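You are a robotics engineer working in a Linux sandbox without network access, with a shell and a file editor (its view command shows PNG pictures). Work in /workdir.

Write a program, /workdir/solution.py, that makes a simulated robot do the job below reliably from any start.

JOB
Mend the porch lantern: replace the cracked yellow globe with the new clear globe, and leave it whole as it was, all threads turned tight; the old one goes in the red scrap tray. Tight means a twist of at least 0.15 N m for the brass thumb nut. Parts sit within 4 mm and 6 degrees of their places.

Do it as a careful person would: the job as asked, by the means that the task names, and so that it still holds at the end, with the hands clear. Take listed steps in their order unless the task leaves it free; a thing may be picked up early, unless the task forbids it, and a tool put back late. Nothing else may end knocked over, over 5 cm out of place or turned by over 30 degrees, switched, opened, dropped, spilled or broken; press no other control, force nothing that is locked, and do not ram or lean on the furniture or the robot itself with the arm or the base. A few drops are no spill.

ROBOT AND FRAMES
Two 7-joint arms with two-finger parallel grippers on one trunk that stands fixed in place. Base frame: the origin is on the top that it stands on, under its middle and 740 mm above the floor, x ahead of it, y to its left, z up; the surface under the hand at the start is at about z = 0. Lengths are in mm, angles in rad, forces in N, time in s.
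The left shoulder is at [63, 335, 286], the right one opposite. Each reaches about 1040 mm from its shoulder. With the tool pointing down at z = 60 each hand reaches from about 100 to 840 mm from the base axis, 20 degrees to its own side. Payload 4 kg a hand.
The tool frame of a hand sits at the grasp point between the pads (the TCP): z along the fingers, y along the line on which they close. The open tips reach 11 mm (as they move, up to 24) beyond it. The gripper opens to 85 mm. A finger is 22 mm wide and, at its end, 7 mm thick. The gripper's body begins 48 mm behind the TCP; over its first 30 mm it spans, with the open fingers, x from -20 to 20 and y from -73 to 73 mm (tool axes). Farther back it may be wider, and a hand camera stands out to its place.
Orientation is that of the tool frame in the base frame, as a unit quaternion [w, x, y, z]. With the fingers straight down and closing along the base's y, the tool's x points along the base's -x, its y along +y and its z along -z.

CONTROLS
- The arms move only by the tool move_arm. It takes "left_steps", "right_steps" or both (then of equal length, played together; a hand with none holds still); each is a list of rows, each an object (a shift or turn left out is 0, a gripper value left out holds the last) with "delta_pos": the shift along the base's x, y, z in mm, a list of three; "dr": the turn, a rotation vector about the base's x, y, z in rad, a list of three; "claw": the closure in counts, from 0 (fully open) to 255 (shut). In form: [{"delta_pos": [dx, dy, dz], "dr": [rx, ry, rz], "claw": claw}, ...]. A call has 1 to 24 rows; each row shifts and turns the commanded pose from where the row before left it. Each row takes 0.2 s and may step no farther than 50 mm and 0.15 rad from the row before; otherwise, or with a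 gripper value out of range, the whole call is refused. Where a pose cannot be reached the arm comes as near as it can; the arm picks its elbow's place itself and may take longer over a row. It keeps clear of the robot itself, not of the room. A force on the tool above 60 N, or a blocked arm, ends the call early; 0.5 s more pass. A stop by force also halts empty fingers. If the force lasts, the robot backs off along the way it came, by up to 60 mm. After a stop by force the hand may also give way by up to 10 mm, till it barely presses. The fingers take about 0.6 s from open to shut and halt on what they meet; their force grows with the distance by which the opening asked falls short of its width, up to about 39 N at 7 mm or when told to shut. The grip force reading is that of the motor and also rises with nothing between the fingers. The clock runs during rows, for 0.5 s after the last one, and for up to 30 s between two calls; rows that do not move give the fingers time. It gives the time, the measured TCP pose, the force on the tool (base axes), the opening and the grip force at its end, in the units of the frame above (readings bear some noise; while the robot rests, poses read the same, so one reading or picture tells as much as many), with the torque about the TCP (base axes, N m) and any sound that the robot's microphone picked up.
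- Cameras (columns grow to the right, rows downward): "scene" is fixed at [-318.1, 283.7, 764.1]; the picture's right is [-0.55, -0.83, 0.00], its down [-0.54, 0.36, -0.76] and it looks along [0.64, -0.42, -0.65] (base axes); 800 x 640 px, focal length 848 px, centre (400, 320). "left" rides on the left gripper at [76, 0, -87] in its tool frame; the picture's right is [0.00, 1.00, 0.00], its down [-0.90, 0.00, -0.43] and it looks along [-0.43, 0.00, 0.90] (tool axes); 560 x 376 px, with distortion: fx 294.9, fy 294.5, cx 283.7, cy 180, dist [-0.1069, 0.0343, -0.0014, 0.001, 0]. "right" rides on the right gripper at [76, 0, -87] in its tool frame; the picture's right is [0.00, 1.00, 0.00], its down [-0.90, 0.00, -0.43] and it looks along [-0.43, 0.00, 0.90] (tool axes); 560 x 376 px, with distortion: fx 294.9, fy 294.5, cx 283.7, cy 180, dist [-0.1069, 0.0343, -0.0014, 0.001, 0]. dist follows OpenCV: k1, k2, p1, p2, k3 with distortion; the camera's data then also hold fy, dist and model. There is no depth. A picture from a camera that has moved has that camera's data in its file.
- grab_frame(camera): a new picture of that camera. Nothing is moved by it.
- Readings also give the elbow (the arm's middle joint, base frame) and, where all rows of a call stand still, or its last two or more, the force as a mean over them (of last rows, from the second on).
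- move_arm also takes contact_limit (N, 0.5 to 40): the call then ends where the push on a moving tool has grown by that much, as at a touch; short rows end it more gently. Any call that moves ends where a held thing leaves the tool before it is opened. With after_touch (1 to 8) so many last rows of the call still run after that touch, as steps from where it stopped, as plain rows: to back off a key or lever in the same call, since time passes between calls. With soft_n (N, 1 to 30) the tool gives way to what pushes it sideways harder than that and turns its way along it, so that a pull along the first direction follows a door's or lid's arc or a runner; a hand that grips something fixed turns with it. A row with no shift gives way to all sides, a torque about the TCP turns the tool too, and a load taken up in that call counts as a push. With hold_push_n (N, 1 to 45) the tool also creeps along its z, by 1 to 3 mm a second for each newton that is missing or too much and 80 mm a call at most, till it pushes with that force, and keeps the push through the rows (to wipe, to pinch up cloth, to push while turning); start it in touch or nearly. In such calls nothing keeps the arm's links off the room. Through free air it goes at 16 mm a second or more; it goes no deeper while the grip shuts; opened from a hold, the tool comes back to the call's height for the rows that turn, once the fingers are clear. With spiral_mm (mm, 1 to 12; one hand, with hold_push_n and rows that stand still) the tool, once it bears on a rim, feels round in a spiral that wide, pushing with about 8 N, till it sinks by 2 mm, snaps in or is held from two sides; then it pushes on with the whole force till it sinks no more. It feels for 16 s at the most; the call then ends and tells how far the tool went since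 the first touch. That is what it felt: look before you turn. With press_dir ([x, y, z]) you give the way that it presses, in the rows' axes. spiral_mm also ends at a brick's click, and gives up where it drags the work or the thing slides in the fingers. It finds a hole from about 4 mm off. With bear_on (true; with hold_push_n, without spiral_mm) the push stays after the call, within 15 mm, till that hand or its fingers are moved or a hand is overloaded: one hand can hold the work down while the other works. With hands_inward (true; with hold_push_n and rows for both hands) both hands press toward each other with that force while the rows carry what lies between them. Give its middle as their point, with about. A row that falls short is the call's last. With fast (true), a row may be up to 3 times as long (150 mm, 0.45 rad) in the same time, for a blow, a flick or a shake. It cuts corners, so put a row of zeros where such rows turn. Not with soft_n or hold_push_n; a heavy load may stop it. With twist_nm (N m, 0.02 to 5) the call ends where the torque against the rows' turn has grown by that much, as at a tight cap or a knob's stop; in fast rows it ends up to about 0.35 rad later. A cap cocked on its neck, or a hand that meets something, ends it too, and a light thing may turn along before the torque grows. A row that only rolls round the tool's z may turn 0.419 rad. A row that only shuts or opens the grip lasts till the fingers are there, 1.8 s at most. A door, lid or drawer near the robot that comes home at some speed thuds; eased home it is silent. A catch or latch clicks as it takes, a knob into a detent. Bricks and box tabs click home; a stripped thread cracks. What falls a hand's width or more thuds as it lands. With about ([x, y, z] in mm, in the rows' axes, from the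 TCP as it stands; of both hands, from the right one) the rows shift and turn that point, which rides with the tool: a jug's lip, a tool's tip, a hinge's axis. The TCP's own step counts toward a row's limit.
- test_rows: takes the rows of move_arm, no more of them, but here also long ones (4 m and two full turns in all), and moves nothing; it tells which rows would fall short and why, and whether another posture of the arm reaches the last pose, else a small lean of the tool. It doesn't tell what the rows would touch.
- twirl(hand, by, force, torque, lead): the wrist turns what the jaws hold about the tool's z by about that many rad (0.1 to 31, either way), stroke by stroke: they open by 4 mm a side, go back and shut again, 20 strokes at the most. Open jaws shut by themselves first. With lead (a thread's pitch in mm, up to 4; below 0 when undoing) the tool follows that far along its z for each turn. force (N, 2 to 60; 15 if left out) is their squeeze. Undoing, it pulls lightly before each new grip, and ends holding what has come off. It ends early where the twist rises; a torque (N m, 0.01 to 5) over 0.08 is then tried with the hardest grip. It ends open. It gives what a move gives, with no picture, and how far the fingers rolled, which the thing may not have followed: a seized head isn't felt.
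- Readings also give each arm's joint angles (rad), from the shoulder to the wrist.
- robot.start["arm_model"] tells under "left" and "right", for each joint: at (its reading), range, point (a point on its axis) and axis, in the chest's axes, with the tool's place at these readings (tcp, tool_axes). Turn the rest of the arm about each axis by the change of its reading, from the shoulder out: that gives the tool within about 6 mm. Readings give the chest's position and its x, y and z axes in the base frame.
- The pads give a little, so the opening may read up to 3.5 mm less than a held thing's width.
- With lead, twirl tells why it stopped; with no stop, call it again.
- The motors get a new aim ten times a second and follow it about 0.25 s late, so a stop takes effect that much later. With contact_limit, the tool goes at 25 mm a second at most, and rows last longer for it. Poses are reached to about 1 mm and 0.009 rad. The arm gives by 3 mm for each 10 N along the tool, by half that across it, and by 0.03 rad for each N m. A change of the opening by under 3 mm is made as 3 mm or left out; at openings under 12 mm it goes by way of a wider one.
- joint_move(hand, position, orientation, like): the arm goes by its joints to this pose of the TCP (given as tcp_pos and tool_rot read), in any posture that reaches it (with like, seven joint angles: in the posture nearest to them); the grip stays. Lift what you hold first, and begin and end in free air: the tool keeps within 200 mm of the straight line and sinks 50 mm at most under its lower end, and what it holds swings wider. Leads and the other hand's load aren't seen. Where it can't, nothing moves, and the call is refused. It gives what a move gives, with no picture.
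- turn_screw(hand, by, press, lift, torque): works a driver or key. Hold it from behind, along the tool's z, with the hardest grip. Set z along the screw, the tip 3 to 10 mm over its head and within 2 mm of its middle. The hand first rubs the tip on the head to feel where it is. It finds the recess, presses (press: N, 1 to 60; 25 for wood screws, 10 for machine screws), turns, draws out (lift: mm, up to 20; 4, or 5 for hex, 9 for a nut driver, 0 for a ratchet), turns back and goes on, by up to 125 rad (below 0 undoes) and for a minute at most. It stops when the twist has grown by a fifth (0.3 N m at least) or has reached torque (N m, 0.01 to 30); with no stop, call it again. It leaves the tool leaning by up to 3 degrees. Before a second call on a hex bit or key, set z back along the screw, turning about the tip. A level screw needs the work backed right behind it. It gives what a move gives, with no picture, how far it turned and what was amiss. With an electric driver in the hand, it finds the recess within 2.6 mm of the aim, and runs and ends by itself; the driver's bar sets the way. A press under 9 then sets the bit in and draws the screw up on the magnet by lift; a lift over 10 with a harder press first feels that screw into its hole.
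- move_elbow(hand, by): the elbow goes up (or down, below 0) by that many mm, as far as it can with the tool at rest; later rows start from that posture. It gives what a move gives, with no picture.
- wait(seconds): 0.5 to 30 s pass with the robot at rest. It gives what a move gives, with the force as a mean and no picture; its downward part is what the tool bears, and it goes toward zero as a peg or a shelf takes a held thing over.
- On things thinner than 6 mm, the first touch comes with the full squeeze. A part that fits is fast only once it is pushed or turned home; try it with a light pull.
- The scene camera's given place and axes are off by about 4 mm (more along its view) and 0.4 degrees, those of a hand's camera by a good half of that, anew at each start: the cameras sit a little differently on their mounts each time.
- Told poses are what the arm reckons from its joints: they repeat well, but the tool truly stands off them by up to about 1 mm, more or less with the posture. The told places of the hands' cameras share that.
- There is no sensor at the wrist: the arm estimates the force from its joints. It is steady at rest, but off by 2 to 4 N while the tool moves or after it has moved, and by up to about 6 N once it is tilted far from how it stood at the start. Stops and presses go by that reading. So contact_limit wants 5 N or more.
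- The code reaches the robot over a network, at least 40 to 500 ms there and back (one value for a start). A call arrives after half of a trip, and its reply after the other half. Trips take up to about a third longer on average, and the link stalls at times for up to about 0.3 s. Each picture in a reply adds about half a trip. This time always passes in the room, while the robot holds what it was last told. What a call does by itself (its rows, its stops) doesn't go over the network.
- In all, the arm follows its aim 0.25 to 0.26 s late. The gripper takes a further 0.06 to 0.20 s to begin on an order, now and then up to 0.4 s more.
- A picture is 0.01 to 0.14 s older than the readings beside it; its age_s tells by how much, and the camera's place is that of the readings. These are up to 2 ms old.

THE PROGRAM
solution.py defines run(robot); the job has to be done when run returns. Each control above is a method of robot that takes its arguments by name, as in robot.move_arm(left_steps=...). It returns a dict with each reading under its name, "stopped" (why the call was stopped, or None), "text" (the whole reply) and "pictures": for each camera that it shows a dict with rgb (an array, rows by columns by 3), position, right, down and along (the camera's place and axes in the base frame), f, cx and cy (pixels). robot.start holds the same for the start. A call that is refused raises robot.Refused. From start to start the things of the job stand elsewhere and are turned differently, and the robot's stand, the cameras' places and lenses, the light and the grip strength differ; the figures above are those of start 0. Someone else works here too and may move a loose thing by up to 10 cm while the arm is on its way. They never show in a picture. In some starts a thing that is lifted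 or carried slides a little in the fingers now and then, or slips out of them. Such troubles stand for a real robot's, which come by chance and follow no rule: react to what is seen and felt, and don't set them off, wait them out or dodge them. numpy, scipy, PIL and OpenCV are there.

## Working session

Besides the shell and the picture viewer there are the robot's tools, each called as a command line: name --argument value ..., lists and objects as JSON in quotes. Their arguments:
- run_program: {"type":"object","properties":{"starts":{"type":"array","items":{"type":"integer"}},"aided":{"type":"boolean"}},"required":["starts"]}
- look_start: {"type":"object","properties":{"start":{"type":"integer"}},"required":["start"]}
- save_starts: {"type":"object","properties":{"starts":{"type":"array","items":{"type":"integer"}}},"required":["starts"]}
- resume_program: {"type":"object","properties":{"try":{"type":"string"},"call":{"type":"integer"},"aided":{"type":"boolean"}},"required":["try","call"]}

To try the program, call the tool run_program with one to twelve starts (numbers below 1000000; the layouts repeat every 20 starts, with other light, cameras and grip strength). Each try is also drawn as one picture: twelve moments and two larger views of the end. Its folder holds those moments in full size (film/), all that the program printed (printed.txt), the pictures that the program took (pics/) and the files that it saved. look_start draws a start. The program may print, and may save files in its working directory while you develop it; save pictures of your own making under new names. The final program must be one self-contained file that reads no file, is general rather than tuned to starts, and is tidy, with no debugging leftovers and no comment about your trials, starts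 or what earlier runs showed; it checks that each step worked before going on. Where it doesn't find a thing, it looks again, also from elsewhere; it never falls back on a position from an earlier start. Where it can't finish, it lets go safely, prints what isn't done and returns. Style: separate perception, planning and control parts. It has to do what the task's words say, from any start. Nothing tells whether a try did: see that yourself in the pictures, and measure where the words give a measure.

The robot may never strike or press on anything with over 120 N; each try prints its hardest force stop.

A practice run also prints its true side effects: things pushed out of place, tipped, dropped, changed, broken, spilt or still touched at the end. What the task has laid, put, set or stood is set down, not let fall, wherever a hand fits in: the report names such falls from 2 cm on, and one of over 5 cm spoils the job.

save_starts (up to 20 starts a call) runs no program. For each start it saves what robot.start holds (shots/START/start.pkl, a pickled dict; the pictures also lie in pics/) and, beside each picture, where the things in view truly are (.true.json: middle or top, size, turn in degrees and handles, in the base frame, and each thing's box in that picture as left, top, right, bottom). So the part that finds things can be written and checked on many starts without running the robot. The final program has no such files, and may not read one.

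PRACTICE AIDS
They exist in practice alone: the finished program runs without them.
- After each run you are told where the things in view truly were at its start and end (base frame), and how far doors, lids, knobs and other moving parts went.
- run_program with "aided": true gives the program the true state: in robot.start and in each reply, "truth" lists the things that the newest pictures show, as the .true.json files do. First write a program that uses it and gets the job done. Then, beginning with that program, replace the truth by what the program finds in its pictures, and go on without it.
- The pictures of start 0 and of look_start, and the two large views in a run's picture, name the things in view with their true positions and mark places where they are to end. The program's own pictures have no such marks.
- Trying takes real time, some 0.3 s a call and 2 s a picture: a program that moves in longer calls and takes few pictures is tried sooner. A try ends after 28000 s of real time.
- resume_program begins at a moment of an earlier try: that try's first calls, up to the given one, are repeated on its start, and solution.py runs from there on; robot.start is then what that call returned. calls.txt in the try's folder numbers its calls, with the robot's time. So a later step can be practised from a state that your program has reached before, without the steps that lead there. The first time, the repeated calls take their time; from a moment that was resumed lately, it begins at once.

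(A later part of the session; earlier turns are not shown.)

run_program --starts '[0,8,2,6,10,12]' --aided true

```text
start 0: the program crashed; ended at 230 s after 95 calls; force stops 0; side effects: lt hood is still touched; picture: runs/006_start0/film.png
truly, at the start (base frame, mm): lantern base middle [292.0, -40.0, 91.0], turned -109.0 degrees; clear globe middle [248.0, -177.0, 38.0], turned 119.0 degrees; lantern hood middle [293.0, -37.0, 161.0], turned -109.0 degrees; brass thumb nut middle [293.0, -38.0, 184.0], turned -109.0 degrees; cracked yellow globe middle [293.0, -38.0, 110.0], turned -109.0 degrees; scrap top [290.0, 155.0, 4.0], turned -90.0 degrees; lantern leaflet middle [545.0, -124.0, 133.0], turned -73.0 degrees; red scrap tray middle [290.0, 155.0, 15.0], turned -90.0 degrees
truly, at the end (base frame, mm): lantern base middle [281.0, -16.0, 92.0], turned -150.0 degrees; clear globe middle [248.0, -177.0, 38.0], turned 119.0 degrees; lantern hood middle [281.0, -12.0, 165.0], turned 56.0 degrees; brass thumb nut middle [178.0, -88.0, 11.0], turned -135.0 degrees; cracked yellow globe middle [282.0, -15.0, 111.0], turned -121.0 degrees; scrap top [290.0, 155.0, 4.0], turned -90.0 degrees; red scrap tray middle [290.0, 155.0, 15.0], turned -90.0 degrees; lantern leaflet middle [545.0, -124.0, 133.0], turned -73.0 degrees
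Traceback (most recent call last):
  File "solution.py", line 558, in run
    A.play([sh]); st=A.play([{'dr':[0,0,-0.05]}]*12,hold_push_n=25,twist_nm=tw); A.look(); link.call('wait',seconds=0.5); A.play([op]); A.look(); A.move([*A.aim[:2],198])
                                                                                                                                                  ~~~~~~^^^^^^^^^^^^^^^^^^
  File "solution.py", line 428, in move
    raise Trouble(f"the {self.hand} hand did not get to {np.round(tcp)}")
<run_path>.Trouble: the right hand did not get to [284. -34. 198.]

start 8: the program crashed; ended at 415 s after 128 calls; force stops 0; side effects: lt hood is still touched; picture: runs/006_start8/film.png
truly, at the start (base frame, mm): lantern base middle [372.0, -41.0, 91.0], turned -122.0 degrees; clear globe middle [181.0, -29.0, 38.0], turned -53.0 degrees; lantern hood middle [374.0, -39.0, 161.0], turned -122.0 degrees; brass thumb nut middle [374.0, -39.0, 184.0], turned -122.0 degrees; cracked yellow globe middle [374.0, -39.0, 110.0], turned -122.0 degrees; scrap top [290.0, 155.0, 4.0], turned -90.0 degrees; red scrap tray middle [290.0, 155.0, 15.0], turned -90.0 degrees; lantern leaflet middle [613.0, -47.0, 133.0], turned -93.0 degrees
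truly, at the end (base frame, mm): lantern base middle [361.0, -52.0, 91.0], turned 167.0 degrees; clear globe middle [181.0, -29.0, 38.0], turned -53.0 degrees; lantern hood middle [365.0, -53.0, 161.0], turned -104.0 degrees; brass thumb nut middle [436.0, 217.0, 11.0], turned 129.0 degrees; cracked yellow globe middle [363.0, -53.0, 109.0], turned -139.0 degrees; scrap top [286.0, 156.0, 4.0], turned -90.0 degrees; lantern leaflet middle [613.0, -47.0, 133.0], turned -93.0 degrees; red scrap tray middle [286.0, 156.0, 15.0], turned -90.0 degrees
Traceback (most recent call last):
  File "solution.py", line 558, in run
    A.play([sh]); st=A.play([{'dr':[0,0,-0.05]}]*12,hold_push_n=25,twist_nm=tw); A.look(); link.call('wait',seconds=0.5); A.play([op]); A.look(); A.move([*A.aim[:2],198])
                                                                                                                                                  ~~~~~~^^^^^^^^^^^^^^^^^^
  File "solution.py", line 428, in move
    raise Trouble(f"the {self.hand} hand did not get to {np.round(tcp)}")
<run_path>.Trouble: the right hand did not get to [375. -48. 198.]

start 2: the program crashed; ended at 270 s after 93 calls; force stops 1, the hardest at 69 N; side effects: lt hood is still touched; lt nut is still touched; picture: runs/006_start2/film.png
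truly, at the start (base frame, mm): lantern base middle [259.0, -42.0, 91.0], turned -116.0 degrees; clear globe middle [193.0, -197.0, 38.0], turned 62.0 degrees; lantern hood middle [260.0, -39.0, 161.0], turned -116.0 degrees; brass thumb nut middle [260.0, -39.0, 184.0], turned -116.0 degrees; cracked yellow globe middle [260.0, -39.0, 110.0], turned -116.0 degrees; scrap top [290.0, 155.0, 4.0], turned -90.0 degrees; lantern leaflet middle [592.0, 4.0, 133.0], turned -88.0 degrees; red scrap tray middle [290.0, 155.0, 15.0], turned -90.0 degrees
truly, at the end (base frame, mm): lantern base middle [256.0, -41.0, 91.0], turned -121.0 degrees; clear globe middle [193.0, -197.0, 38.0], turned 62.0 degrees; lantern hood middle [258.0, -38.0, 161.0], turned 134.0 degrees; brass thumb nut middle [258.0, -38.0, 187.0], turned -40.0 degrees; scrap top [290.0, 155.0, 4.0], turned -90.0 degrees; red scrap tray middle [290.0, 155.0, 15.0], turned -90.0 degrees; lantern leaflet middle [592.0, 4.0, 133.0], turned -88.0 degrees
Traceback (most recent call last):
  File "solution.py", line 556, in run
    A.jump([*A.aim[:2],198],az+2)
    ~~~~~~^^^^^^^^^^^^^^^^^^^^^^^
  File "solution.py", line 451, in jump
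    raise Trouble(f"the {self.hand} hand did not get to {np.round(tcp)}")
<run_path>.Trouble: the right hand did not get to [258. -40. 198.]

start 6: the program crashed; ended at 225 s after 72 calls; force stops 0; side effects: lt hood is still touched; picture: runs/006_start6/film.png
truly, at the start (base frame, mm): lantern base middle [331.0, 40.0, 91.0], turned -114.0 degrees; clear globe middle [254.0, -126.0, 38.0], turned -82.0 degrees; lantern hood middle [332.0, 43.0, 161.0], turned -114.0 degrees; brass thumb nut middle [332.0, 43.0, 184.0], turned -114.0 degrees; cracked yellow globe middle [332.0, 43.0, 110.0], turned -114.0 degrees; scrap top [290.0, 255.0, 4.0], turned -90.0 degrees; lantern leaflet middle [575.0, 54.0, 133.0], turned -91.0 degrees; red scrap tray middle [290.0, 255.0, 15.0], turned -90.0 degrees
truly, at the end (base frame, mm): lantern base middle [330.0, 40.0, 91.0], turned -114.0 degrees; clear globe middle [254.0, -126.0, 38.0], turned -82.0 degrees; lantern hood middle [332.0, 43.0, 161.0], turned -1.0 degrees; brass thumb nut middle [331.0, 42.0, 188.0], turned -27.0 degrees; cracked yellow globe middle [331.0, 43.0, 109.0], turned -114.0 degrees; scrap top [290.0, 255.0, 4.0], turned -90.0 degrees; lantern leaflet middle [575.0, 54.0, 133.0], turned -91.0 degrees; red scrap tray middle [290.0, 255.0, 15.0], turned -90.0 degrees
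Traceback (most recent call last):
  File "solution.py", line 558, in run
    A.play([sh]); st=A.play([{'dr':[0,0,-0.05]}]*12,hold_push_n=25,twist_nm=tw); A.look(); link.call('wait',seconds=0.5); A.play([op]); A.look(); A.move([*A.aim[:2],198])
                                                                                                                                                  ~~~~~~^^^^^^^^^^^^^^^^^^
  File "solution.py", line 428, in move
    raise Trouble(f"the {self.hand} hand did not get to {np.round(tcp)}")
<run_path>.Trouble: the right hand did not get to [334.  40. 198.]

start 10: the program ran to its end; ended at 317 s after 195 calls; force stops 0; side effects: lt globe old is still touched; picture: runs/006_start10/film.png
truly, at the start (base frame, mm): lantern base middle [270.0, -26.0, 91.0], turned -69.0 degrees; clear globe middle [136.0, -93.0, 38.0], turned -130.0 degrees; lantern hood middle [268.0, -23.0, 161.0], turned -69.0 degrees; brass thumb nut middle [268.0, -23.0, 184.0], turned -69.0 degrees; scrap top [290.0, 155.0, 4.0], turned -90.0 degrees; red scrap tray middle [290.0, 155.0, 15.0], turned -90.0 degrees; lantern leaflet middle [568.0, -16.0, 133.0], turned -83.0 degrees
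truly, at the end (base frame, mm): lantern base middle [270.0, -25.0, 91.0], turned -68.0 degrees; clear globe middle [136.0, -93.0, 38.0], turned -130.0 degrees; lantern reflector middle [419.0, -430.0, 10.0], turned -140.0 degrees; lantern hood middle [298.0, -419.0, 13.0], turned 118.0 degrees; brass thumb nut middle [401.0, -330.0, 11.0], turned 12.0 degrees; cracked yellow globe middle [269.0, -25.0, 127.0], turned -69.0 degrees; scrap top [290.0, 155.0, 4.0], turned -90.0 degrees; red scrap tray middle [290.0, 155.0, 15.0], turned -90.0 degrees; lantern leaflet middle [568.0, -16.0, 133.0], turned -83.0 degrees

start 12: the program crashed; ended at 286 s after 153 calls; force stops 0; side effects: none; picture: runs/006_start12/film.png
truly, at the start (base frame, mm): lantern base middle [328.0, -169.0, 91.0], turned -85.0 degrees; clear globe middle [158.0, -1.0, 38.0], turned 47.0 degrees; lantern hood middle [328.0, -166.0, 161.0], turned -85.0 degrees; brass thumb nut middle [328.0, -166.0, 184.0], turned -85.0 degrees; cracked yellow globe middle [328.0, -166.0, 110.0], turned -85.0 degrees; scrap top [290.0, 105.0, 4.0], turned -90.0 degrees; lantern leaflet middle [595.0, -64.0, 133.0], turned -97.0 degrees; red scrap tray middle [290.0, 105.0, 15.0], turned -90.0 degrees
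truly, at the end (base frame, mm): lantern base middle [331.0, -172.0, 91.0], turned -75.0 degrees; clear globe middle [158.0, -1.0, 38.0], turned 47.0 degrees; lantern reflector middle [422.0, -431.0, 10.0], turned -121.0 degrees; lantern hood middle [302.0, -421.0, 13.0], turned 175.0 degrees; brass thumb nut middle [403.0, -330.0, 11.0], turned -9.0 degrees; cracked yellow globe middle [330.0, -169.0, 110.0], turned -74.0 degrees; scrap top [290.0, 105.0, 4.0], turned -90.0 degrees; lantern leaflet middle [595.0, -64.0, 133.0], turned -97.0 degrees; red scrap tray middle [290.0, 105.0, 15.0], turned -90.0 degrees
Traceback (most recent call last):
  File "solution.py", line 536, in run
    A.move([*c,top+dz+25],stride=12); foot=held(shape,foot,None)
    ~~~~~~^^^^^^^^^^^^^^^^^^^^^^^^^^
  File "solution.py", line 428, in move
    raise Trouble(f"the {self.hand} hand did not get to {np.round(tcp)}")
<run_path>.Trouble: the right hand did not get to [ 330. -170.  180.]
```

```bash
cd /workdir; ls runs; cut -c1-250 runs/006_start0/log.txt | sed -e 's/clea\[[^]]*\][^ ]* //; s/tray.*//; s/crac\[[^]]*\][^ ]* //' | head -120
```

```text
002_start0
003_start0
004_start0
004_start2
004_start8
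005_start0
005_start14
005_start2
006_start0
006_start10
006_start12
006_start2
006_start6
006_start8
push
  #1 8.2s(22) lj [280.2, 460.1, 479.5] h0.53 [0 0] F [0.6, -0.7, 0.2] Tz -0.22 op 85.2 0 q3,7 0.1 -0.0  
  #2 14.3s(39) rj [293.1, -37.9, 249.6] h1.70 [ 0 -6] F [-0.9, 0.4, 0.0] Tz 0.0 op 85.2 0 q3,7 0.0 0.8  
  #3 pic right base[292, -40, 91]/-109/0 hood[293, -37, 161]/-109/0 nut[293, -38, 184]/-109/0 
cal [293.92051296 -36.05404364  -2.34509545] 0.6556514501571655
  #4 24.7s(68) rj [293.1, -37.6, 249.7] h-1.44 [ 0 -3] F [-2.0, 0.1, -0.6] Tz 0.02 op 85.2 0 q3,7 0.0 -2.3  
  #5 pic right base[292, -40, 91]/-109/0 hood[293, -37, 161]/-109/0 nut[293, -38, 184]/-109/0 
cal [290.18976576 -36.34762511  -2.93618822] 0.6386021971702576
calibrated [292.05792867 -36.19188188  -1.86849997   1.05031607  -2.42468462] [293. -38.]
  #6 26.7s(75) rm [291.8, -36.4, 214.7] h-1.44 [ 0 -3] F [-0.5, -1.5, -0.9] Tz 0.07 op 41.7 0 q3,7 -0.0 -2.3  
  #7 27.5s(77) rm [292.0, -36.0, 198.2] h-1.44 [ 0 -3] F [0.1, -1.1, 0.2] Tz -0.01 op 41.7 0 q3,7 -0.0 -2.3  
  #8 28.8s(83) rm [292.7, -36.0, 197.8] h-1.44 [ 2 -1] F [3.4, 0.4, -0.4] Tz -0.03 op 26.1 39 q3,7 -0.0 -2.3  
  #9 37.3s(158) rm [293.5, -36.5, 198.3] h-2.33 [6 1] F [1.5, -3.2, 11.5] Tz -0.06 op 26.1 39 q3,7 -1.3 2.4 {'hold_push_n': 10} 
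  #10 pic right base[292, -40, 91]/-109/0 hood[293, -37, 161]/-109/0 nut[293, -37, 185]/-162/0 
  #11 43.4s(204) rm [291.7, -36.0, 195.9] h-1.45 [4 4] F [-1.5, 0.1, 3.8] Tz -0.02 op 36.0 0 q3,7 1.7 -1.4  
  #12 44.8s(215) rm [292.7, -35.8, 197.2] h-1.45 [7 5] F [-0.6, 1.3, 8.9] Tz -0.13 op 25.5 39 q3,7 1.7 -1.4  
  #13 53.4s(285) rm [293.6, -36.3, 197.2] h-2.34 [3 3] F [0.8, -1.3, 9.6] Tz -0.15 op 25.5 39 q3,7 0.1 3.1 {'hold_push_n': 10} 
  #14 pic right base[292, -40, 91]/-109/0 hood[294, -37, 161]/-39/0 nut[293, -37, 186]/148/0 
  #15 59.1s(317) rm [292.1, -36.5, 196.3] h-1.44 [3 0] F [-1.5, -0.3, 0.3] Tz 0.07 op 36.3 0 q3,7 1.8 -1.3  
  #16 60.3s(323) rm [292.8, -36.3, 197.0] h-1.44 [3 0] F [-0.2, 0.3, 3.2] Tz -0.06 op 25.5 39 q3,7 1.8 -1.3  
  #17 68.9s(386) rm [293.3, -36.5, 197.4] h-2.33 [4 2] F [1.0, -1.7, 10.0] Tz 0.04 op 25.5 39 q3,7 0.1 3.1 {'hold_push_n': 10} 
  #18 pic right base[292, -40, 91]/-109/0 hood[293, -36, 161]/79/0 nut[293, -37, 187]/93/0 
  #19 74.6s(418) rm [291.8, -36.0, 195.9] h-1.45 [3 3] F [-1.8, 0.6, 0.1] Tz -0.15 op 36.3 0 q3,7 1.8 -1.3  
  #20 75.8s(427) rm [292.6, -35.9, 197.0] h-1.44 [1 4] F [-1.2, 0.9, 1.7] Tz -0.12 op 26.1 39 q3,7 1.8 -1.3  
  #21 84.4s(506) rm [293.2, -36.3, 197.0] h-2.33 [4 2] F [0.4, -1.8, 11.4] Tz -0.07 op 25.5 38 q3,7 0.1 3.1 {'hold_push_n': 10} 
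  #22 pic right base[292, -40, 91]/-109/0 hood[292, -37, 160]/-8/0 nut[293, -37, 187]/41/0 
  #23 90.1s(540) rm [292.0, -35.5, 196.4] h-1.45 [3 0] F [-1.5, -0.8, 1.2] Tz 0.05 op 36.3 0 q3,7 1.8 -1.3  
  #24 91.3s(547) rm [292.6, -35.6, 196.9] h-1.44 [3 0] F [1.4, -0.1, 3.2] Tz 0.01 op 26.1 39 q3,7 1.8 -1.3  
  #25 99.9s(624) rm [293.4, -36.1, 197.1] h-2.33 [4 0] F [1.3, -1.7, 9.1] Tz 0.0 op 26.1 39 q3,7 0.1 3.1 {'hold_push_n': 10} 
  #26 pic right base[292, -40, 91]/-109/0 hood[293, -36, 161]/137/0 nut[293, -37, 188]/-10/0 
  #27 105.7s(657) rm [292.6, -35.8, 198.3] h-1.45 [ 4 -1] F [0.1, -0.8, 0.5] Tz -0.04 op 36.3 0 q3,7 1.8 -1.3  
  #28 106.9s(665) rm [292.5, -36.9, 198.2] h-1.45 [ 4 -1] F [1.5, -2.2, -1.2] Tz -0.13 op 25.5 39 q3,7 1.8 -1.3  
  #29 115.5s(744) rm [292.7, -36.5, 199.1] h-2.33 [0 4] F [0.7, -4.2, 10.3] Tz 0.05 op 25.5 38 q3,7 0.1 3.1 {'hold_push_n': 10} 
  #30 pic right base[292, -40, 91]/-109/0 hood[292, -36, 161]/0/0 nut[293, -37, 189]/-60/0 
  #31 121.2s(773) rm [291.3, -36.0, 198.5] h-1.45 [ 6 -2] F [-1.5, 0.3, -1.2] Tz -0.08 op 36.3 0 q3,7 1.9 -1.2  
  #32 122.5s(780) rm [292.6, -36.4, 198.3] h-1.45 [-1  1] F [0.9, 1.0, 0.0] Tz -0.08 op 25.5 39 q3,7 1.9 -1.2  
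  #33 131.1s(851) rm [292.9, -36.4, 198.7] h-2.33 [2 1] F [0.9, -4.2, 8.3] Tz 0.02 op 25.5 39 q3,7 0.1 3.1 {'hold_push_n': 10} 
  #34 pic right base[292, -40, 91]/-109/0 hood[293, -37, 161]/-64/0 nut[293, -37, 190]/-112/0 
  #35 136.8s(877) rm [291.9, -36.0, 200.9] h-1.45 [1 1] F [-2.1, -0.8, -1.0] Tz 0.07 op 36.3 0 q3,7 1.8 -1.3  
  #36 138.0s(885) rm [292.4, -35.8, 200.8] h-1.45 [1 4] F [1.1, -2.0, -0.8] Tz 0.0 op 26.1 39 q3,7 1.8 -1.3  
  #37 146.5s(957) rm [293.4, -36.2, 200.9] h-2.33 [2 1] F [-0.3, 0.1, 11.4] Tz -0.05 op 26.1 39 q3,7 0.1 3.1 {'hold_push_n': 10} 
  #38 pic right base[292, -40, 91]/-109/0 hood[292, -37, 161]/-91/0 nut[293, -37, 190]/-163/0 
  #39 147.9s(968) rm [292.0, -35.8, 220.6] h-2.33 [2 1] F [-0.9, -0.8, -0.5] Tz -0.1 op 26.1 39 q3,7 -0.0 3.1  
  #40 pic right base[292, -40, 91]/-109/0 hood[292, -37, 161]/-91/0 nut[292, -36, 210]/-163/0 
  #41 151.2s(984) rj [291.4, -36.1, 249.9] h-3.09 [ 2 -2] F [-2.8, -1.3, -1.1] Tz -0.18 op 26.1 39 q3,7 0.0 2.3  
  #42 pic right base[292, -40, 91]/-109/0 hood[292, -37, 161]/-91/0 nut[291, -36, 239]/154/0 
held brass thumb nut [-0.76  2.72 25.  ] 0.55
  #43 pic right base[292, -40, 91]/-109/0 hood[292, -37, 161]/-91/0 nut[291, -36, 239]/154/0 
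seen [291.6 -35.8   0. ] 0.67
  #44 152.8s(995) rm [293.7, -38.5, 215.0] h-3.09 [ 2 -2] F [-2.2, 0.7, 0.5] Tz 0.11 op 26.1 39 q3,7 0.0 2.3  
  #45 153.6s(999) rm [293.7, -38.4, 210.2] h-3.09 [ 2 -2] F [-0.9, -0.2, 0.1] Tz 0.05 op 26.1 38 q3,7 0.0 2.3  
  #46 155.2s(1010) rm [293.9, -38.6, 200.5] h-3.09 [ 2 -2] F [-1.4, -1.5, 0.6] Tz 0.01 op 26.1 38 q3,7 0.0 2.3 {'contact_limit': 6.0} ['stopped in row 4 (right hand): TOUCH']
PROBE brass thumb nut [3. 0.] foot [294.6 -35.9 175.5] True
  #47 pic right base[292, -42, 91]/-109/0 hood[293, -38, 161]/-90/0 nut[293, -39, 190]/153/0 
  #48 156.2s(1021) rm [293.5, -38.7, 215.4] h-3.09 [ 2 -2] F [-2.1, -1.0, -2.4] Tz 0.15 op 26.1 39 q3,7 0.0 2.3  
  #49 157.0s(1026) rm [291.1, -40.3, 215.2] h-3.09 [ 2 -2] F [-2.7, -1.0, 0.1] Tz 0.14 op 26.1 38 q3,7 0.0 2.3  
  #50 157.9s(1030) rm [291.4, -40.4, 210.6] h-3.09 [ 2 -4] F [-1.0, -1.4, -0.3] Tz 0.2 op 26.1 38 q3,7 0.0 2.3  
  #51 158.9s(1035) rm [290.2, -40.7, 209.8] h-3.08 [ 2 -2] F [0.0, -0.3, -0.4] Tz 0.14 op 26.1 39 q3,7 0.0 2.3  
  #52 159.7s(1039) rm [291.1, -39.9, 209.9] h-3.09 [ 2 -2] F [0.1, 0.3, -1.1] Tz 0.13 op 26.1 39 q3,7 0.0 2.3  
  #53 160.5s(1042) rm [290.1, -41.1, 209.2] h-3.09 [ 2 -4] F [-0.6, -0.1, -1.2] Tz 0.14 op 26.1 38 q3,7 0.0 2.3  
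  #54 161.9s(1051) rm [290.9, -40.4, 203.5] h-3.09 [ 2 -2] F [-3.0, -1.2, 0.6] Tz 0.09 op 26.1 39 q3,7 0.0 2.3 {'contact_limit': 6.0} ['stopped in row 4 (right hand): TOUCH']
PROBE brass thumb nut [ 0. -2.] foot [291.6 -37.7 178.5] True
  #55 pic right base[289, -47, 91]/-109/0 hood[290, -44, 161]/-91/0 nut[290, -41, 193]/153/0 
  #56 162.8s(1058) rm [290.7, -40.8, 215.2] h-3.09 [ 2 -2] F [-0.3, -0.5, -1.0] Tz 0.03 op 26.1 39 q3,7 0.0 2.3  
  #57 163.6s(1062) rm [290.9, -39.0, 215.3] h-3.08 [ 2 -4] F [-1.3, 0.1, -1.4] Tz 0.04 op 26.1 38 q3,7 0.0 2.3  
  #58 164.4s(1067) rm [291.4, -39.1, 209.9] h-3.09 [ 2 -4] F [-1.6, 0.1, -1.1] Tz 0.03 op 26.1 39 q3,7 0.0 2.3  
  #59 165.2s(1071) rm [290.3, -38.3, 209.9] h-3.09 [ 2 -4] F [-1.3, -0.7, -1.2] Tz 0.05 op 26.1 39 q3,7 0.0 2.3  
  #60 166.0s(1075) rm [290.4, -38.3, 210.0] h-3.09 [ 2 -2] F [-1.4, -0.7, -1.2] Tz 0.04 op 26.1 39 q3,7 0.0 2.3  
  #61 166.8s(1079) rm [291.6, -39.3, 210.6] h-3.09 [ 2 -2] F [-1.8, -1.5, -0.4] Tz -0.02 op 26.1 39 q3,7 0.0 2.3  
  #62 168.2s(1087) rm [291.2, -39.1, 203.6] h-3.09 [ 2 -4] F [-1.8, 0.3, 0.6] Tz 0.01 op 26.1 39 q3,7 0.0 2.3 {'contact_limit': 6.0} ['stopped in row 4 (right hand): TOUCH']
PROBE brass thumb nut [0. 0.] foot [291.9 -36.4 178.6] True
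  #63 pic right base[289, -47, 91]/-109/0 hood[290, -44, 161]/-91/0 nut[291, -39, 193]/153/0 
  #64 169.1s(1094) rm [291.4, -39.2, 214.9] h-3.09 [ 2 -2] F [-1.7, -1.4, -1.1] Tz -0.11 op 26.1 39 q3,7 0.0 2.3  
  #65 169.9s(1098) rm [291.6, -38.8, 208.8] h-3.09 [ 2 -4] F [-2.2, -1.2, -0.3] Tz -0.03 op 26.1 40 q3,7 0.0 2.3  
  #66 170.7s(1101) rm [291.6, -38.7, 209.0] h-3.09 [ 2 -2] F [-2.4, -1.3, -0.3] Tz -0.04 op 26.1 39 q3,7 0.0 2.3  
  #67 171.5s(1105) rm [290.6, -38.3, 208.9] h-3.09 [ 2 -2] F [-1.0, -2.1, -0.8] Tz -0.02 op 26.1 39 q3,7 -0.0 2.3  
  #68 172.3s(1109) rm [290.7, -38.3, 209.0] h-3.09 [ 2 -2] F [-1.2, -2.3, -0.8] Tz -0.02 op 26.1 39 q3,7 -0.0 2.3  
  #69 173.6s(1117) rm [290.7, -38.4, 201.7] h-3.09 [ 2 -4] F [-2.7, -1.0, 1.2] Tz 0.09 op 26.1 39 q3,7 -0.0 2.3 {'contact_limit': 6.0} ['stopped in row 4 (right hand): TOUCH']
  #70 183.4s(1192) rm [293.3, -38.5, 200.9] h-2.20 [4 0] F [0.2, -1.8, 13.3] Tz 0.05 op 25.5 39 q3,7 1.0 -2.7 {'hold_push_n': 12, 'twist_nm': 0.3} 
  #71 pic right base[289, -47, 91]/-109/0 hood[290, -44, 161]/-91/0 nut[293, -39, 193]/-152/0 
  #72 185.0s(1203) rm [293.2, -38.2, 200.8] h-2.20 [4 0] F [-0.2, -1.2, 1.7] Tz 0.02 op 36.3 0 q3,7 1.0 -2.7  
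  #73 189.9s(1231) rm [291.3, -38.6, 198.4] h-3.08 [2 6] F [-1.5, -1.0, -1.1] Tz -0.06 op 36.0 0 q3,7 -1.7 1.3  ['heard: thud']
  #74 191.2s(1240) rm [291.3, -40.2, 198.2] h-3.09 [ 4 -4] F [-0.2, -4.5, 2.2] Tz -0.05 op 5.7 38 q3,7 -1.7 1.3  
  #75 199.3s(1314) rm [289.1, -31.5, 198.6] h0.80 [-1 19] F [-2.5, 1.7, 0.4] Tz 0.04 op 5.7 38 q3,7 -1.1 -0.6 {'hold_push_n': 12, 'twist_nm': 0.3} ['stopped in row 7 (right hand): the torque grew by the amount asked']
  #76 pic right base[289, -28, 92]/-139/1 hood[292, -27, 162]/6/1 nut[178, -88, 11]/-135/162 
STOPPED after -2.396320318624193
  #77 201.1s(1333) rw [289.2, -31.5, 198.6] h0.80 [-1 19] F [-2.5, 1.7, 0.5] Tz 0.05 op 5.7 38 q3,7 -1.1 -0.6 {'seconds': 1} 
  #78 202.2s(1341) rm [289.4, -33.1, 198.6] h0.80 [-1 17] F [-1.6, -0.1, 0.5] Tz 0.11 op 36.0 0 q3,7 -1.1 -0.6  
  #79 203.8s(1348) rw [289.3, -33.1, 198.5] h0.80 [-1 19] F [-1.5, 0.0, 0.5] Tz 0.1 op 36.0 0 q3,7 -1.1 -0.6 {'seconds': 1} 
  #80 pic right base[289, -26, 91]/-139/0 hood[290, -23, 161]/5/0 nut[178, -88, 11]/-135/162 
  #81 212.3s(1421) rj [289.9, -31.1, 198.2] h2.89 [ 4 -2] F [1.3, -1.1, -2.9] Tz 0.01 op 36.9 2 q3,7 0.0 2.0  
  #82 213.9s(1439) rm [287.7, -32.4, 197.6] h2.90 [-4 -3] F [-1.3, -2.3, -1.0] Tz -0.07 op 0.0 31 q3,7 0.0 2.0  
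  #83 217.6s(1471) rm [283.7, -34.1, 185.2] h2.41 [-5 -2] F [-3.1, -2.6, 2.1] Tz 0.15 op 0.0 31 q3,7 0.1 1.5 {'hold_push_n': 25, 'twist_nm': 0.3} ['stopped in row 11 (right hand): the torque grew by the amount asked']
  #84 pic right base[293, -14, 96]/-143/6 hood[302, -5, 166]/-86/3 nut[178, -88, 11]/-135/162 
  #85 218.8s(1487) rw [283.7, -34.1, 185.1] h2.41 [-4  0] F [-3.1, -2.5, 1.6] Tz 0.14 op 0.0 30 q3,7 0.1 1.5 {'seconds': 0.5} 
  #86 220.0s(1498) rm [284.3, -33.3, 187.5] h2.41 [-3  3] F [-3.0, -5.7, 4.2] Tz 0.08 op 36.3 0 q3,7 0.1 1.5  
  #87 pic right base[299, -8, 100]/-143/11 hood[313, 5, 168]/-87/2 nut[178, -88, 11]/-135/162 
  #88 221.0s(1510) rm [283.8, -33.9, 197.7] h2.41 [-7 -2] F [-3.1, -3.7, -1.2] Tz 0.09 op 36.3 0 q3,7 0.1 1.5  
  #89 222.3s(1522) rm [283.9, -33.7, 197.3] h2.41 [-7 -2] F [-2.4, -3.1, 0.3] Tz 0.13 op 0.0 29 q3,7 0.1 1.5  
  #90 225.3s(1549) rm [280.7, -32.3, 184.6] h1.81 [-13  15] F [-12.5, -7.1, 23.7] Tz 0.08 op 0.0 29 q3,7 0.2 1.0 {'hold_push_n': 25, 'twist_nm': 0.45} 
  #91 pic right base[294, -12, 97]/-149/7 hood[306, -6, 166]/-91/3 nut[178, -88, 11]/-135/162 
  #92 226.7s(1564) rw [280.7, -32.3, 184.6] h1.81 [-12  17] F [-12.5, -7.0, 23.6] Tz 0.05 op 0.0 29 q3,7 0.2 1.0 {'seconds': 0.5} 
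  #93 229.0s(1586) rm [282.1, -34.2, 184.2] h1.81 [-13  13] F [1.4, -2.5, -0.7] Tz -0.07 op 36.3 2 q3,7 0.2 1.0  
  #94 pic right base[279, -16, 93]/-150/3 hood[277, -12, 163]/56/4 nut[178, -88, 11]/-135/162 
  #95 230.0s(1594) rm [286.1, -33.4, 187.3] h1.80 [ 3 -2] F [1.3, -2.7, 0.2] Tz 0.01 op 36.3 2 q3,7 0.2 1.0  
```

```bash
cd /workdir; cat > dev/sl.sh <<'E'
#!/bin/bash
# compact log view: sl.sh run from to
sed -e 's/clea\[[^]]*\][^ ]* //; s/tray\[.*//; s/([0-9]*) / /; s/q3,7/q/; s/stopped in row \([0-9]*\) (right hand): /stop\1 /; s/, /,/g; s/pic right/P/; s/hold_push_n/hp/; s/contact_limit/cl/' /workdir/runs/$1/log.txt | cut -c3-190
E
chmod +x dev/sl.sh
for s in 10 12; do echo == $s; grep -E -A1 "PROBE" runs/006_start$s/log.txt | sed -e 's/clea\[[^]]*\][^ ]* //; s/tray\[.*//; s/nut\[[^]]*\][^ ]* //;s/, /,/g' | grep -v '^--' | paste - - | cut -c1-200; grep -E "^(cal|seen|held)" runs/006_start$s/log.txt | cut -c1-110; done
for s in 8 2 6; do echo == $s;  grep -E "^(calib|seen|held|PROBE|STOPP)" runs/006_start$s/log.txt | cut -c1-110; done
```

```text
== 10
PROBE hood [0. 0.] foot [269.  -21.2 147.7] True	  #60 pic right base[270,-25,91]/-68/0 hood[268,-23,161]/-164/0 
PROBE hood [1.5 0. ] foot [270.3 -20.9 147.7] True	  #68 pic right base[270,-25,91]/-68/0 hood[269,-22,161]/-164/0 
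PROBE hood [0.  1.5] foot [269.2 -20.5 160.6] True	  #76 pic right base[270,-25,91]/-68/0 hood[269,-22,173]/-164/0 
PROBE hood [-2.5  0. ] foot [266.3 -21.  160.8] True	  #83 pic right base[270,-25,91]/-68/0 hood[266,-22,174]/-164/0 
PROBE hood [ 0.  -3.5] foot [269.  -24.2 160.5] True	  #91 pic right base[270,-25,91]/-68/0 hood[268,-25,173]/-165/2 
PROBE reflector [0. 0.] foot [269.4 -21.4 140.8] True	  #116 pic right base[270,-25,91]/-68/0 hood[298,-419,13]/118/0 
PROBE reflector [1.5 0. ] foot [270.7 -21.  162.7] True	  #124 pic right base[270,-25,91]/-68/0 hood[298,-419,13]/118/0 
PROBE reflector [0.  1.5] foot [268.8 -20.1 162.7] True	  #132 pic right base[270,-25,91]/-68/0 hood[298,-419,13]/118/0 
PROBE reflector [-2.5  0. ] foot [266.4 -20.8 162.7] True	  #137 pic right base[270,-25,91]/-68/0 hood[298,-419,13]/118/0 
PROBE reflector [ 0.  -3.5] foot [269.2 -23.4 162.7] True	  #145 pic right base[270,-25,91]/-68/0 hood[298,-419,13]/118/0 
PROBE cracked globe [0. 0.] foot [269.2 -19.8  72. ] True	  #170 pic right base[270,-25,91]/-68/0 hood[298,-419,13]/118/0 
PROBE cracked globe [1.5 0. ] foot [271.3 -20.4  72.1] True	  #176 pic right base[270,-25,91]/-68/0 hood[298,-419,13]/118/0 
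PROBE cracked globe [0.  1.5] foot [269.8 -19.5  71.9] True	  #181 pic right base[270,-25,91]/-68/0 hood[298,-419,13]/118/0 
PROBE cracked globe [-2.5  0. ] foot [268.6 -20.7  72. ] True	  #189 pic right base[270,-25,91]/-68/0 hood[298,-419,13]/118/0 
PROBE cracked globe [ 0.  -3.5] foot [269.7 -23.   71.8] True	  #194 pic right base[270,-25,91]/-68/0 hood[298,-419,13]/118/0 
cal [267.83774486 -22.43235572   1.3226996 ] 0.6594796180725098
cal [270.01450795 -21.98457954   1.31673615] 0.6434108018875122
calibrated [268.92505865 -22.20885227   1.11172496  -0.57004851   1.18970765] [268. -23.]
seen [268.9 -21.2   0. ] 0.71
held hood [ 2.00e-02 -2.20e-01  3.49e+01] 0.62
seen [269.3 -20.8   0. ] 0.8
held reflector [-0.65 -0.2  33.2 ] 0.71
seen [269.7 -20.5   0. ] 0.82
held cracked globe [-0.17  0.14 73.2 ] 0.79
== 12
PROBE hood [0. 0.] foot [ 329.6 -170.1  147.9] True	  #57 pic right base[331,-172,91]/-75/0 hood[329,-169,161]/-132/1 crac[330,-168,110]/-75/0 
PROBE hood [-1. -1.] foot [ 328.7 -171.1  160.5] True	  #62 pic right base[331,-172,91]/-75/0 hood[329,-170,174]/-132/1 crac[330,-168,110]/-75/0 
PROBE hood [2. 0.] foot [ 331.7 -169.8  159.6] True	  #70 pic right base[331,-172,91]/-75/0 hood[331,-169,173]/-132/1 crac[330,-168,110]/-75/0 
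PROBE hood [0. 3.] foot [ 329.6 -166.5  160.3] True	  #78 pic right base[331,-172,91]/-75/0 hood[329,-166,174]/-132/1 crac[330,-168,110]/-75/0 
PROBE hood [4. 0.] foot [ 333.7 -169.8  160.1] True	  #83 pic right base[331,-172,91]/-75/0 hood[333,-169,174]/-132/1 crac[330,-168,110]/-75/0 
PROBE reflector [0. 0.] foot [ 330.  -169.2  140.8] True	  #108 pic right base[331,-172,91]/-75/0 hood[302,-421,13]/175/0 crac[330,-168,110]/-75/0 
PROBE reflector [-1. -1.] foot [ 328.7 -169.7  163.3] True	  #116 pic right base[331,-172,91]/-75/0 hood[302,-421,13]/175/0 crac[330,-168,110]/-75/0 
PROBE reflector [2. 0.] foot [ 332.3 -169.2  162.6] True	  #123 pic right base[331,-172,91]/-75/0 hood[302,-421,13]/175/0 crac[330,-168,110]/-75/0 
PROBE reflector [0. 3.] foot [ 330.3 -166.7  162.5] True	  #131 pic right base[331,-172,91]/-75/0 hood[302,-421,13]/175/0 crac[330,-168,110]/-75/0 
PROBE reflector [4. 0.] foot [ 334.  -169.1  175.3] True	  #139 pic right base[331,-172,91]/-75/0 hood[302,-421,13]/175/0 crac[330,-168,110]/-75/0 
cal [ 327.45298794 -166.86729873    1.51432059] 0.6305747032165527
cal [ 329.56283186 -167.16008795    2.46713789] 0.591681182384491
calibrated [ 328.50698192 -167.01151852    1.06738558   -0.93621114    1.75531321] [ 328. -166.]
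seen [ 329.4 -170.1    0. ] 0.7
held hood [ 0.98  1.14 35.5 ] 0.6
seen [ 329.9 -169.5    0. ] 0.76
held reflector [ 0.47  0.7  33.1 ] 0.72
seen [ 330.4 -169.6    0. ] 0.79
== 8
calibrated [372.67671016 -39.81103316   0.91748886  -1.4501814    1.57914013] [374. -39.]
held brass thumb nut [-0.36 -1.66 25.  ] 0.44
seen [372.6 -39.9   0. ] 0.66
PROBE brass thumb nut [-4.  0.] foot [368.9 -39.6 182. ] True
PROBE brass thumb nut [0.  1.5] foot [373.2 -38.5 178.8] True
PROBE brass thumb nut [0. 0.] foot [372.2 -39.6 181.9] True
STOPPED after -0.884037215133834
== 2
calibrated [259.11584312 -38.10221333  -1.2231926   -1.27959369  -2.3149787 ] [260. -39.]
held brass thumb nut [-2.16  1.15 25.  ] 0.65
seen [260.5 -38.2   0. ] 0.64
PROBE brass thumb nut [0.  2.5] foot [260.8 -35.4 174.2] True
PROBE brass thumb nut [0. 0.] foot [260.5 -39.1 177.1] True
STOPPED after -0.9657447830588879
== 6
calibrated [331.7182768   41.29595743  -0.35704594   0.44369723   1.15077306] [332.  43.]
held brass thumb nut [-2.06 -1.16 25.  ] 0.38
seen [331.   40.5   0. ] 0.66
PROBE brass thumb nut [-1.5  0. ] foot [330.1  41.  182.9] True
PROBE brass thumb nut [0. 0.] foot [330.9  40.7 183. ] True
STOPPED after 2.144674991560911
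```

```bash
cd /workdir; echo == 8; dev/sl.sh 006_start8 | sed -n '9,24p' | sed 's/crac.*//'; echo == 6; dev/sl.sh 006_start6 | sed 's/crac.*//' | sed -n '10,16p;27,34p;52,72p'
```

```text
== 8
librated [372.67671016 -39.81103316   0.91748886  -1.4501814    1.57914013] [374. -39.]
#6 26.2s rm [372.5,-40.4,215.2] h-1.60 [0 0] F [-1.6,0.2,0.8] Tz 0.07 op 42.9 0 q 0.0 -2.3  
#7 27.0s rm [372.8,-40.3,197.8] h-1.60 [0 0] F [-1.4,-0.3,1.2] Tz 0.16 op 42.4 0 q 0.0 -2.3  
#8 27.8s rm [372.8,-39.0,198.0] h-1.60 [3 0] F [-0.8,-0.6,0.1] Tz 0.04 op 42.4 0 q 0.0 -2.3  
#9 28.6s rm [372.0,-39.5,197.9] h-1.60 [0 0] F [-0.7,-1.4,0.5] Tz 0.07 op 42.9 0 q 0.0 -2.3  
#10 29.3s rm [372.5,-40.6,198.0] h-1.60 [0 0] F [-0.4,-0.8,0.1] Tz 0.02 op 42.4 0 q 0.0 -2.3  
#11 31.6s rj [372.7,-40.1,197.9] h-2.10 [ 1 -2] F [-0.3,0.1,1.1] Tz 0.06 op 42.9 0 q 0.0 -2.8  
#12 32.7s rm [372.6,-39.8,197.9] h-2.10 [ 1 -2] F [-1.3,0.8,1.5] Tz 0.1 op 25.9 34 q 0.0 -2.8  
#13 33.5s rm [372.6,-39.8,197.9] h-2.10 [ 1 -2] F [-1.7,-0.1,5.5] Tz 0.09 op 25.9 34 q 0.0 -2.8  
#14 50.6s rj [372.6,-39.0,197.9] h-2.69 [-1  6] F [-3.3,0.2,3.7] Tz -0.01 op 25.7 34 q -0.0 2.8  
#15 P base[372,-41,91]/-122/0 hood[374,-39,161]/-122/0 nut[374,-39,185]/-168/0 
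#16 51.5s rm [372.6,-39.0,197.9] h-2.69 [-1  6] F [-2.1,1.6,-0.6] Tz -0.01 op 25.7 34 q -0.0 2.8  
#17 52.5s rm [373.3,-39.8,199.2] h-2.69 [ 4 -1] F [-1.5,0.5,-0.6] Tz -0.03 op 36.5 0 q -0.0 2.8  
#18 69.6s rj [372.9,-39.6,199.0] h-2.10 [2 1] F [-0.7,-0.1,0.7] Tz 0.0 op 36.5 0 q 0.0 -2.8  
#19 70.7s rm [372.9,-39.6,198.9] h-2.10 [2 1] F [-1.0,0.3,0.8] Tz -0.01 op 25.7 34 q 0.0 -2.8  
#20 71.5s rm [372.9,-39.6,198.9] h-2.10 [-1  2] F [-1.4,-0.6,4.9] Tz -0.02 op 25.7 34 q 0.0 -2.8  
== 6
#6 28.2s rm [331.7,41.1,214.9] h-1.41 [-1 -4] F [-0.4,0.2,1.2] Tz -0.01 op 41.5 0 q 0.0 -2.3  
#7 29.3s rm [331.7,41.1,197.3] h-1.41 [-1 -4] F [-0.1,0.6,0.8] Tz 0.06 op 41.5 0 q 0.0 -2.3  
#8 35.9s rm [331.1,41.8,198.2] h-2.29 [3 3] F [-0.5,2.2,-2.7] Tz 0.05 op 25.2 42 q -1.6 2.2  
#9 P base[331,40,91]/-114/0 hood[332,43,161]/-114/0 nut[332,43,185]/-176/0 
#10 42.2s rm [331.1,41.6,199.2] h-1.40 [ 4 -1] F [-0.3,-0.4,0.1] Tz -0.02 op 36.5 0 q 1.5 -1.5  
#11 48.3s rm [331.3,41.8,199.5] h-2.29 [0 0] F [-0.9,1.8,-1.5] Tz -0.16 op 25.5 42 q -1.6 2.2  
#12 P base[331,40,91]/-114/0 hood[332,43,161]/-114/0 nut[332,43,186]/132/0 
#23 97.8s rm [331.7,42.1,205.8] h-2.29 [-3  1] F [-1.2,2.3,-1.7] Tz -0.11 op 26.1 42 q -1.5 2.3  
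#24 P base[330,40,91]/-113/0 hood[331,43,161]/-113/0 nut[332,43,189]/-72/0 
#25 104.1s rm [331.5,41.2,206.2] h-1.40 [0 3] F [-1.3,0.3,-0.3] Tz -0.07 op 36.0 0 q 1.5 -1.5  
#26 110.2s rm [331.3,41.7,206.9] h-2.28 [-4  0] F [-1.9,2.1,-2.2] Tz -0.11 op 25.5 42 q -1.5 2.3  
#27 P base[331,40,91]/-113/0 hood[331,42,161]/-113/0 nut[332,42,190]/-122/0 
#28 116.5s rm [330.9,41.3,208.5] h-1.40 [3 0] F [-1.0,-0.3,0.7] Tz 0.13 op 36.8 0 q 1.5 -1.6  
#29 122.3s rm [331.0,41.7,209.2] h-2.28 [-1 -3] F [0.2,0.4,-0.8] Tz -0.23 op 25.5 42 q -1.6 2.2  
#30 P base[330,40,91]/-113/0 hood[331,43,161]/-113/0 nut[331,42,191]/-173/0 
OBE brass thumb nut [0. 0.] foot [330.9  40.7 183. ] True
#45 P base[330,40,91]/-113/0 hood[331,42,161]/-113/0 nut[329,42,191]/140/17 
#46 144.5s rm [328.5,41.5,214.9] h-3.04 [4 0] F [0.1,-1.0,-1.4] Tz -0.21 op 25.5 42 q -0.0 2.3  
#47 145.6s rm [328.7,41.5,208.7] h-3.04 [ 2 -2] F [0.3,-0.7,0.4] Tz 0.03 op 25.5 41 q -0.0 2.3  
#48 147.1s rm [328.9,42.1,208.1] h-3.04 [ 2 -2] F [0.3,-0.9,1.1] Tz 0.07 op 25.5 42 q -0.0 2.3 {'cl': 6.0} ['stop2 TOUCH']
#49 156.0s rm [330.7,40.5,207.4] h-2.16 [ 3 -5] F [-0.2,-4.9,12.1] Tz -0.14 op 25.5 42 q 1.2 -2.5 {'hp': 12,'twist_nm': 0.25} 
#50 P base[330,40,91]/-114/0 hood[331,42,161]/-113/0 nut[331,41,190]/-169/12 
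#51 158.6s rm [330.5,40.6,207.4] h-2.16 [ 0 -4] F [0.7,-0.5,1.1] Tz -0.12 op 36.5 0 q 1.2 -2.5  
#52 164.0s rm [329.3,41.8,199.8] h-3.04 [4 2] F [-0.2,-0.2,0.7] Tz -0.03 op 36.5 0 q -1.5 1.5  
#53 165.4s rm [329.2,41.9,199.4] h-3.04 [ 4 -2] F [-0.2,0.0,0.9] Tz 0.0 op 25.5 41 q -1.5 1.4  
#54 174.3s rm [330.4,40.3,197.6] h-2.16 [4 2] F [-1.3,-4.6,11.9] Tz -0.07 op 25.5 42 q 0.0 -3.1 {'hp': 12,'twist_nm': 0.25} 
#55 P base[330,40,91]/-114/0 hood[331,42,161]/-113/0 nut[331,43,189]/-115/0 
#56 176.7s rm [330.4,40.1,197.6] h-2.16 [4 2] F [-0.6,0.1,0.1] Tz -0.08 op 36.5 0 q 0.1 -3.1  
#57 182.5s rm [328.8,42.1,197.5] h-3.04 [4 2] F [0.0,-0.7,2.1] Tz -0.03 op 36.5 0 q -1.5 1.5  
#58 183.8s rm [328.9,42.0,197.2] h-3.04 [2 4] F [0.5,-0.6,2.2] Tz -0.04 op 26.1 42 q -1.5 1.5  
#59 193.2s rm [333.5,39.8,196.8] h-0.90 [ 5 -3] F [-0.8,0.5,0.8] Tz -0.04 op 26.1 41 q -0.4 -2.0 {'hp': 12,'twist_nm': 0.25} ['stop11 the torque grew by the amount asked']
#60 P base[330,40,91]/-114/0 hood[332,43,160]/-20/0 nut[331,42,189]/8/0 
OPPED after 2.144674991560911
#61 195.9s rw [333.5,39.8,196.8] h-0.90 [ 5 -3] F [-0.5,0.1,0.8] Tz -0.02 op 26.1 42 q -0.4 -2.0 {'seconds': 1} 
#62 197.3s rm [333.4,39.7,196.7] h-0.90 [ 5 -3] F [-0.7,0.2,0.6] Tz 0.08 op 36.5 0 q -0.4 -2.0  
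#63 199.3s rw [333.5,39.8,196.8] h-0.90 [ 5 -3] F [-0.7,0.2,0.6] Tz 0.09 op 36.5 0 q -0.4 -2.0 {'seconds': 1} 
```

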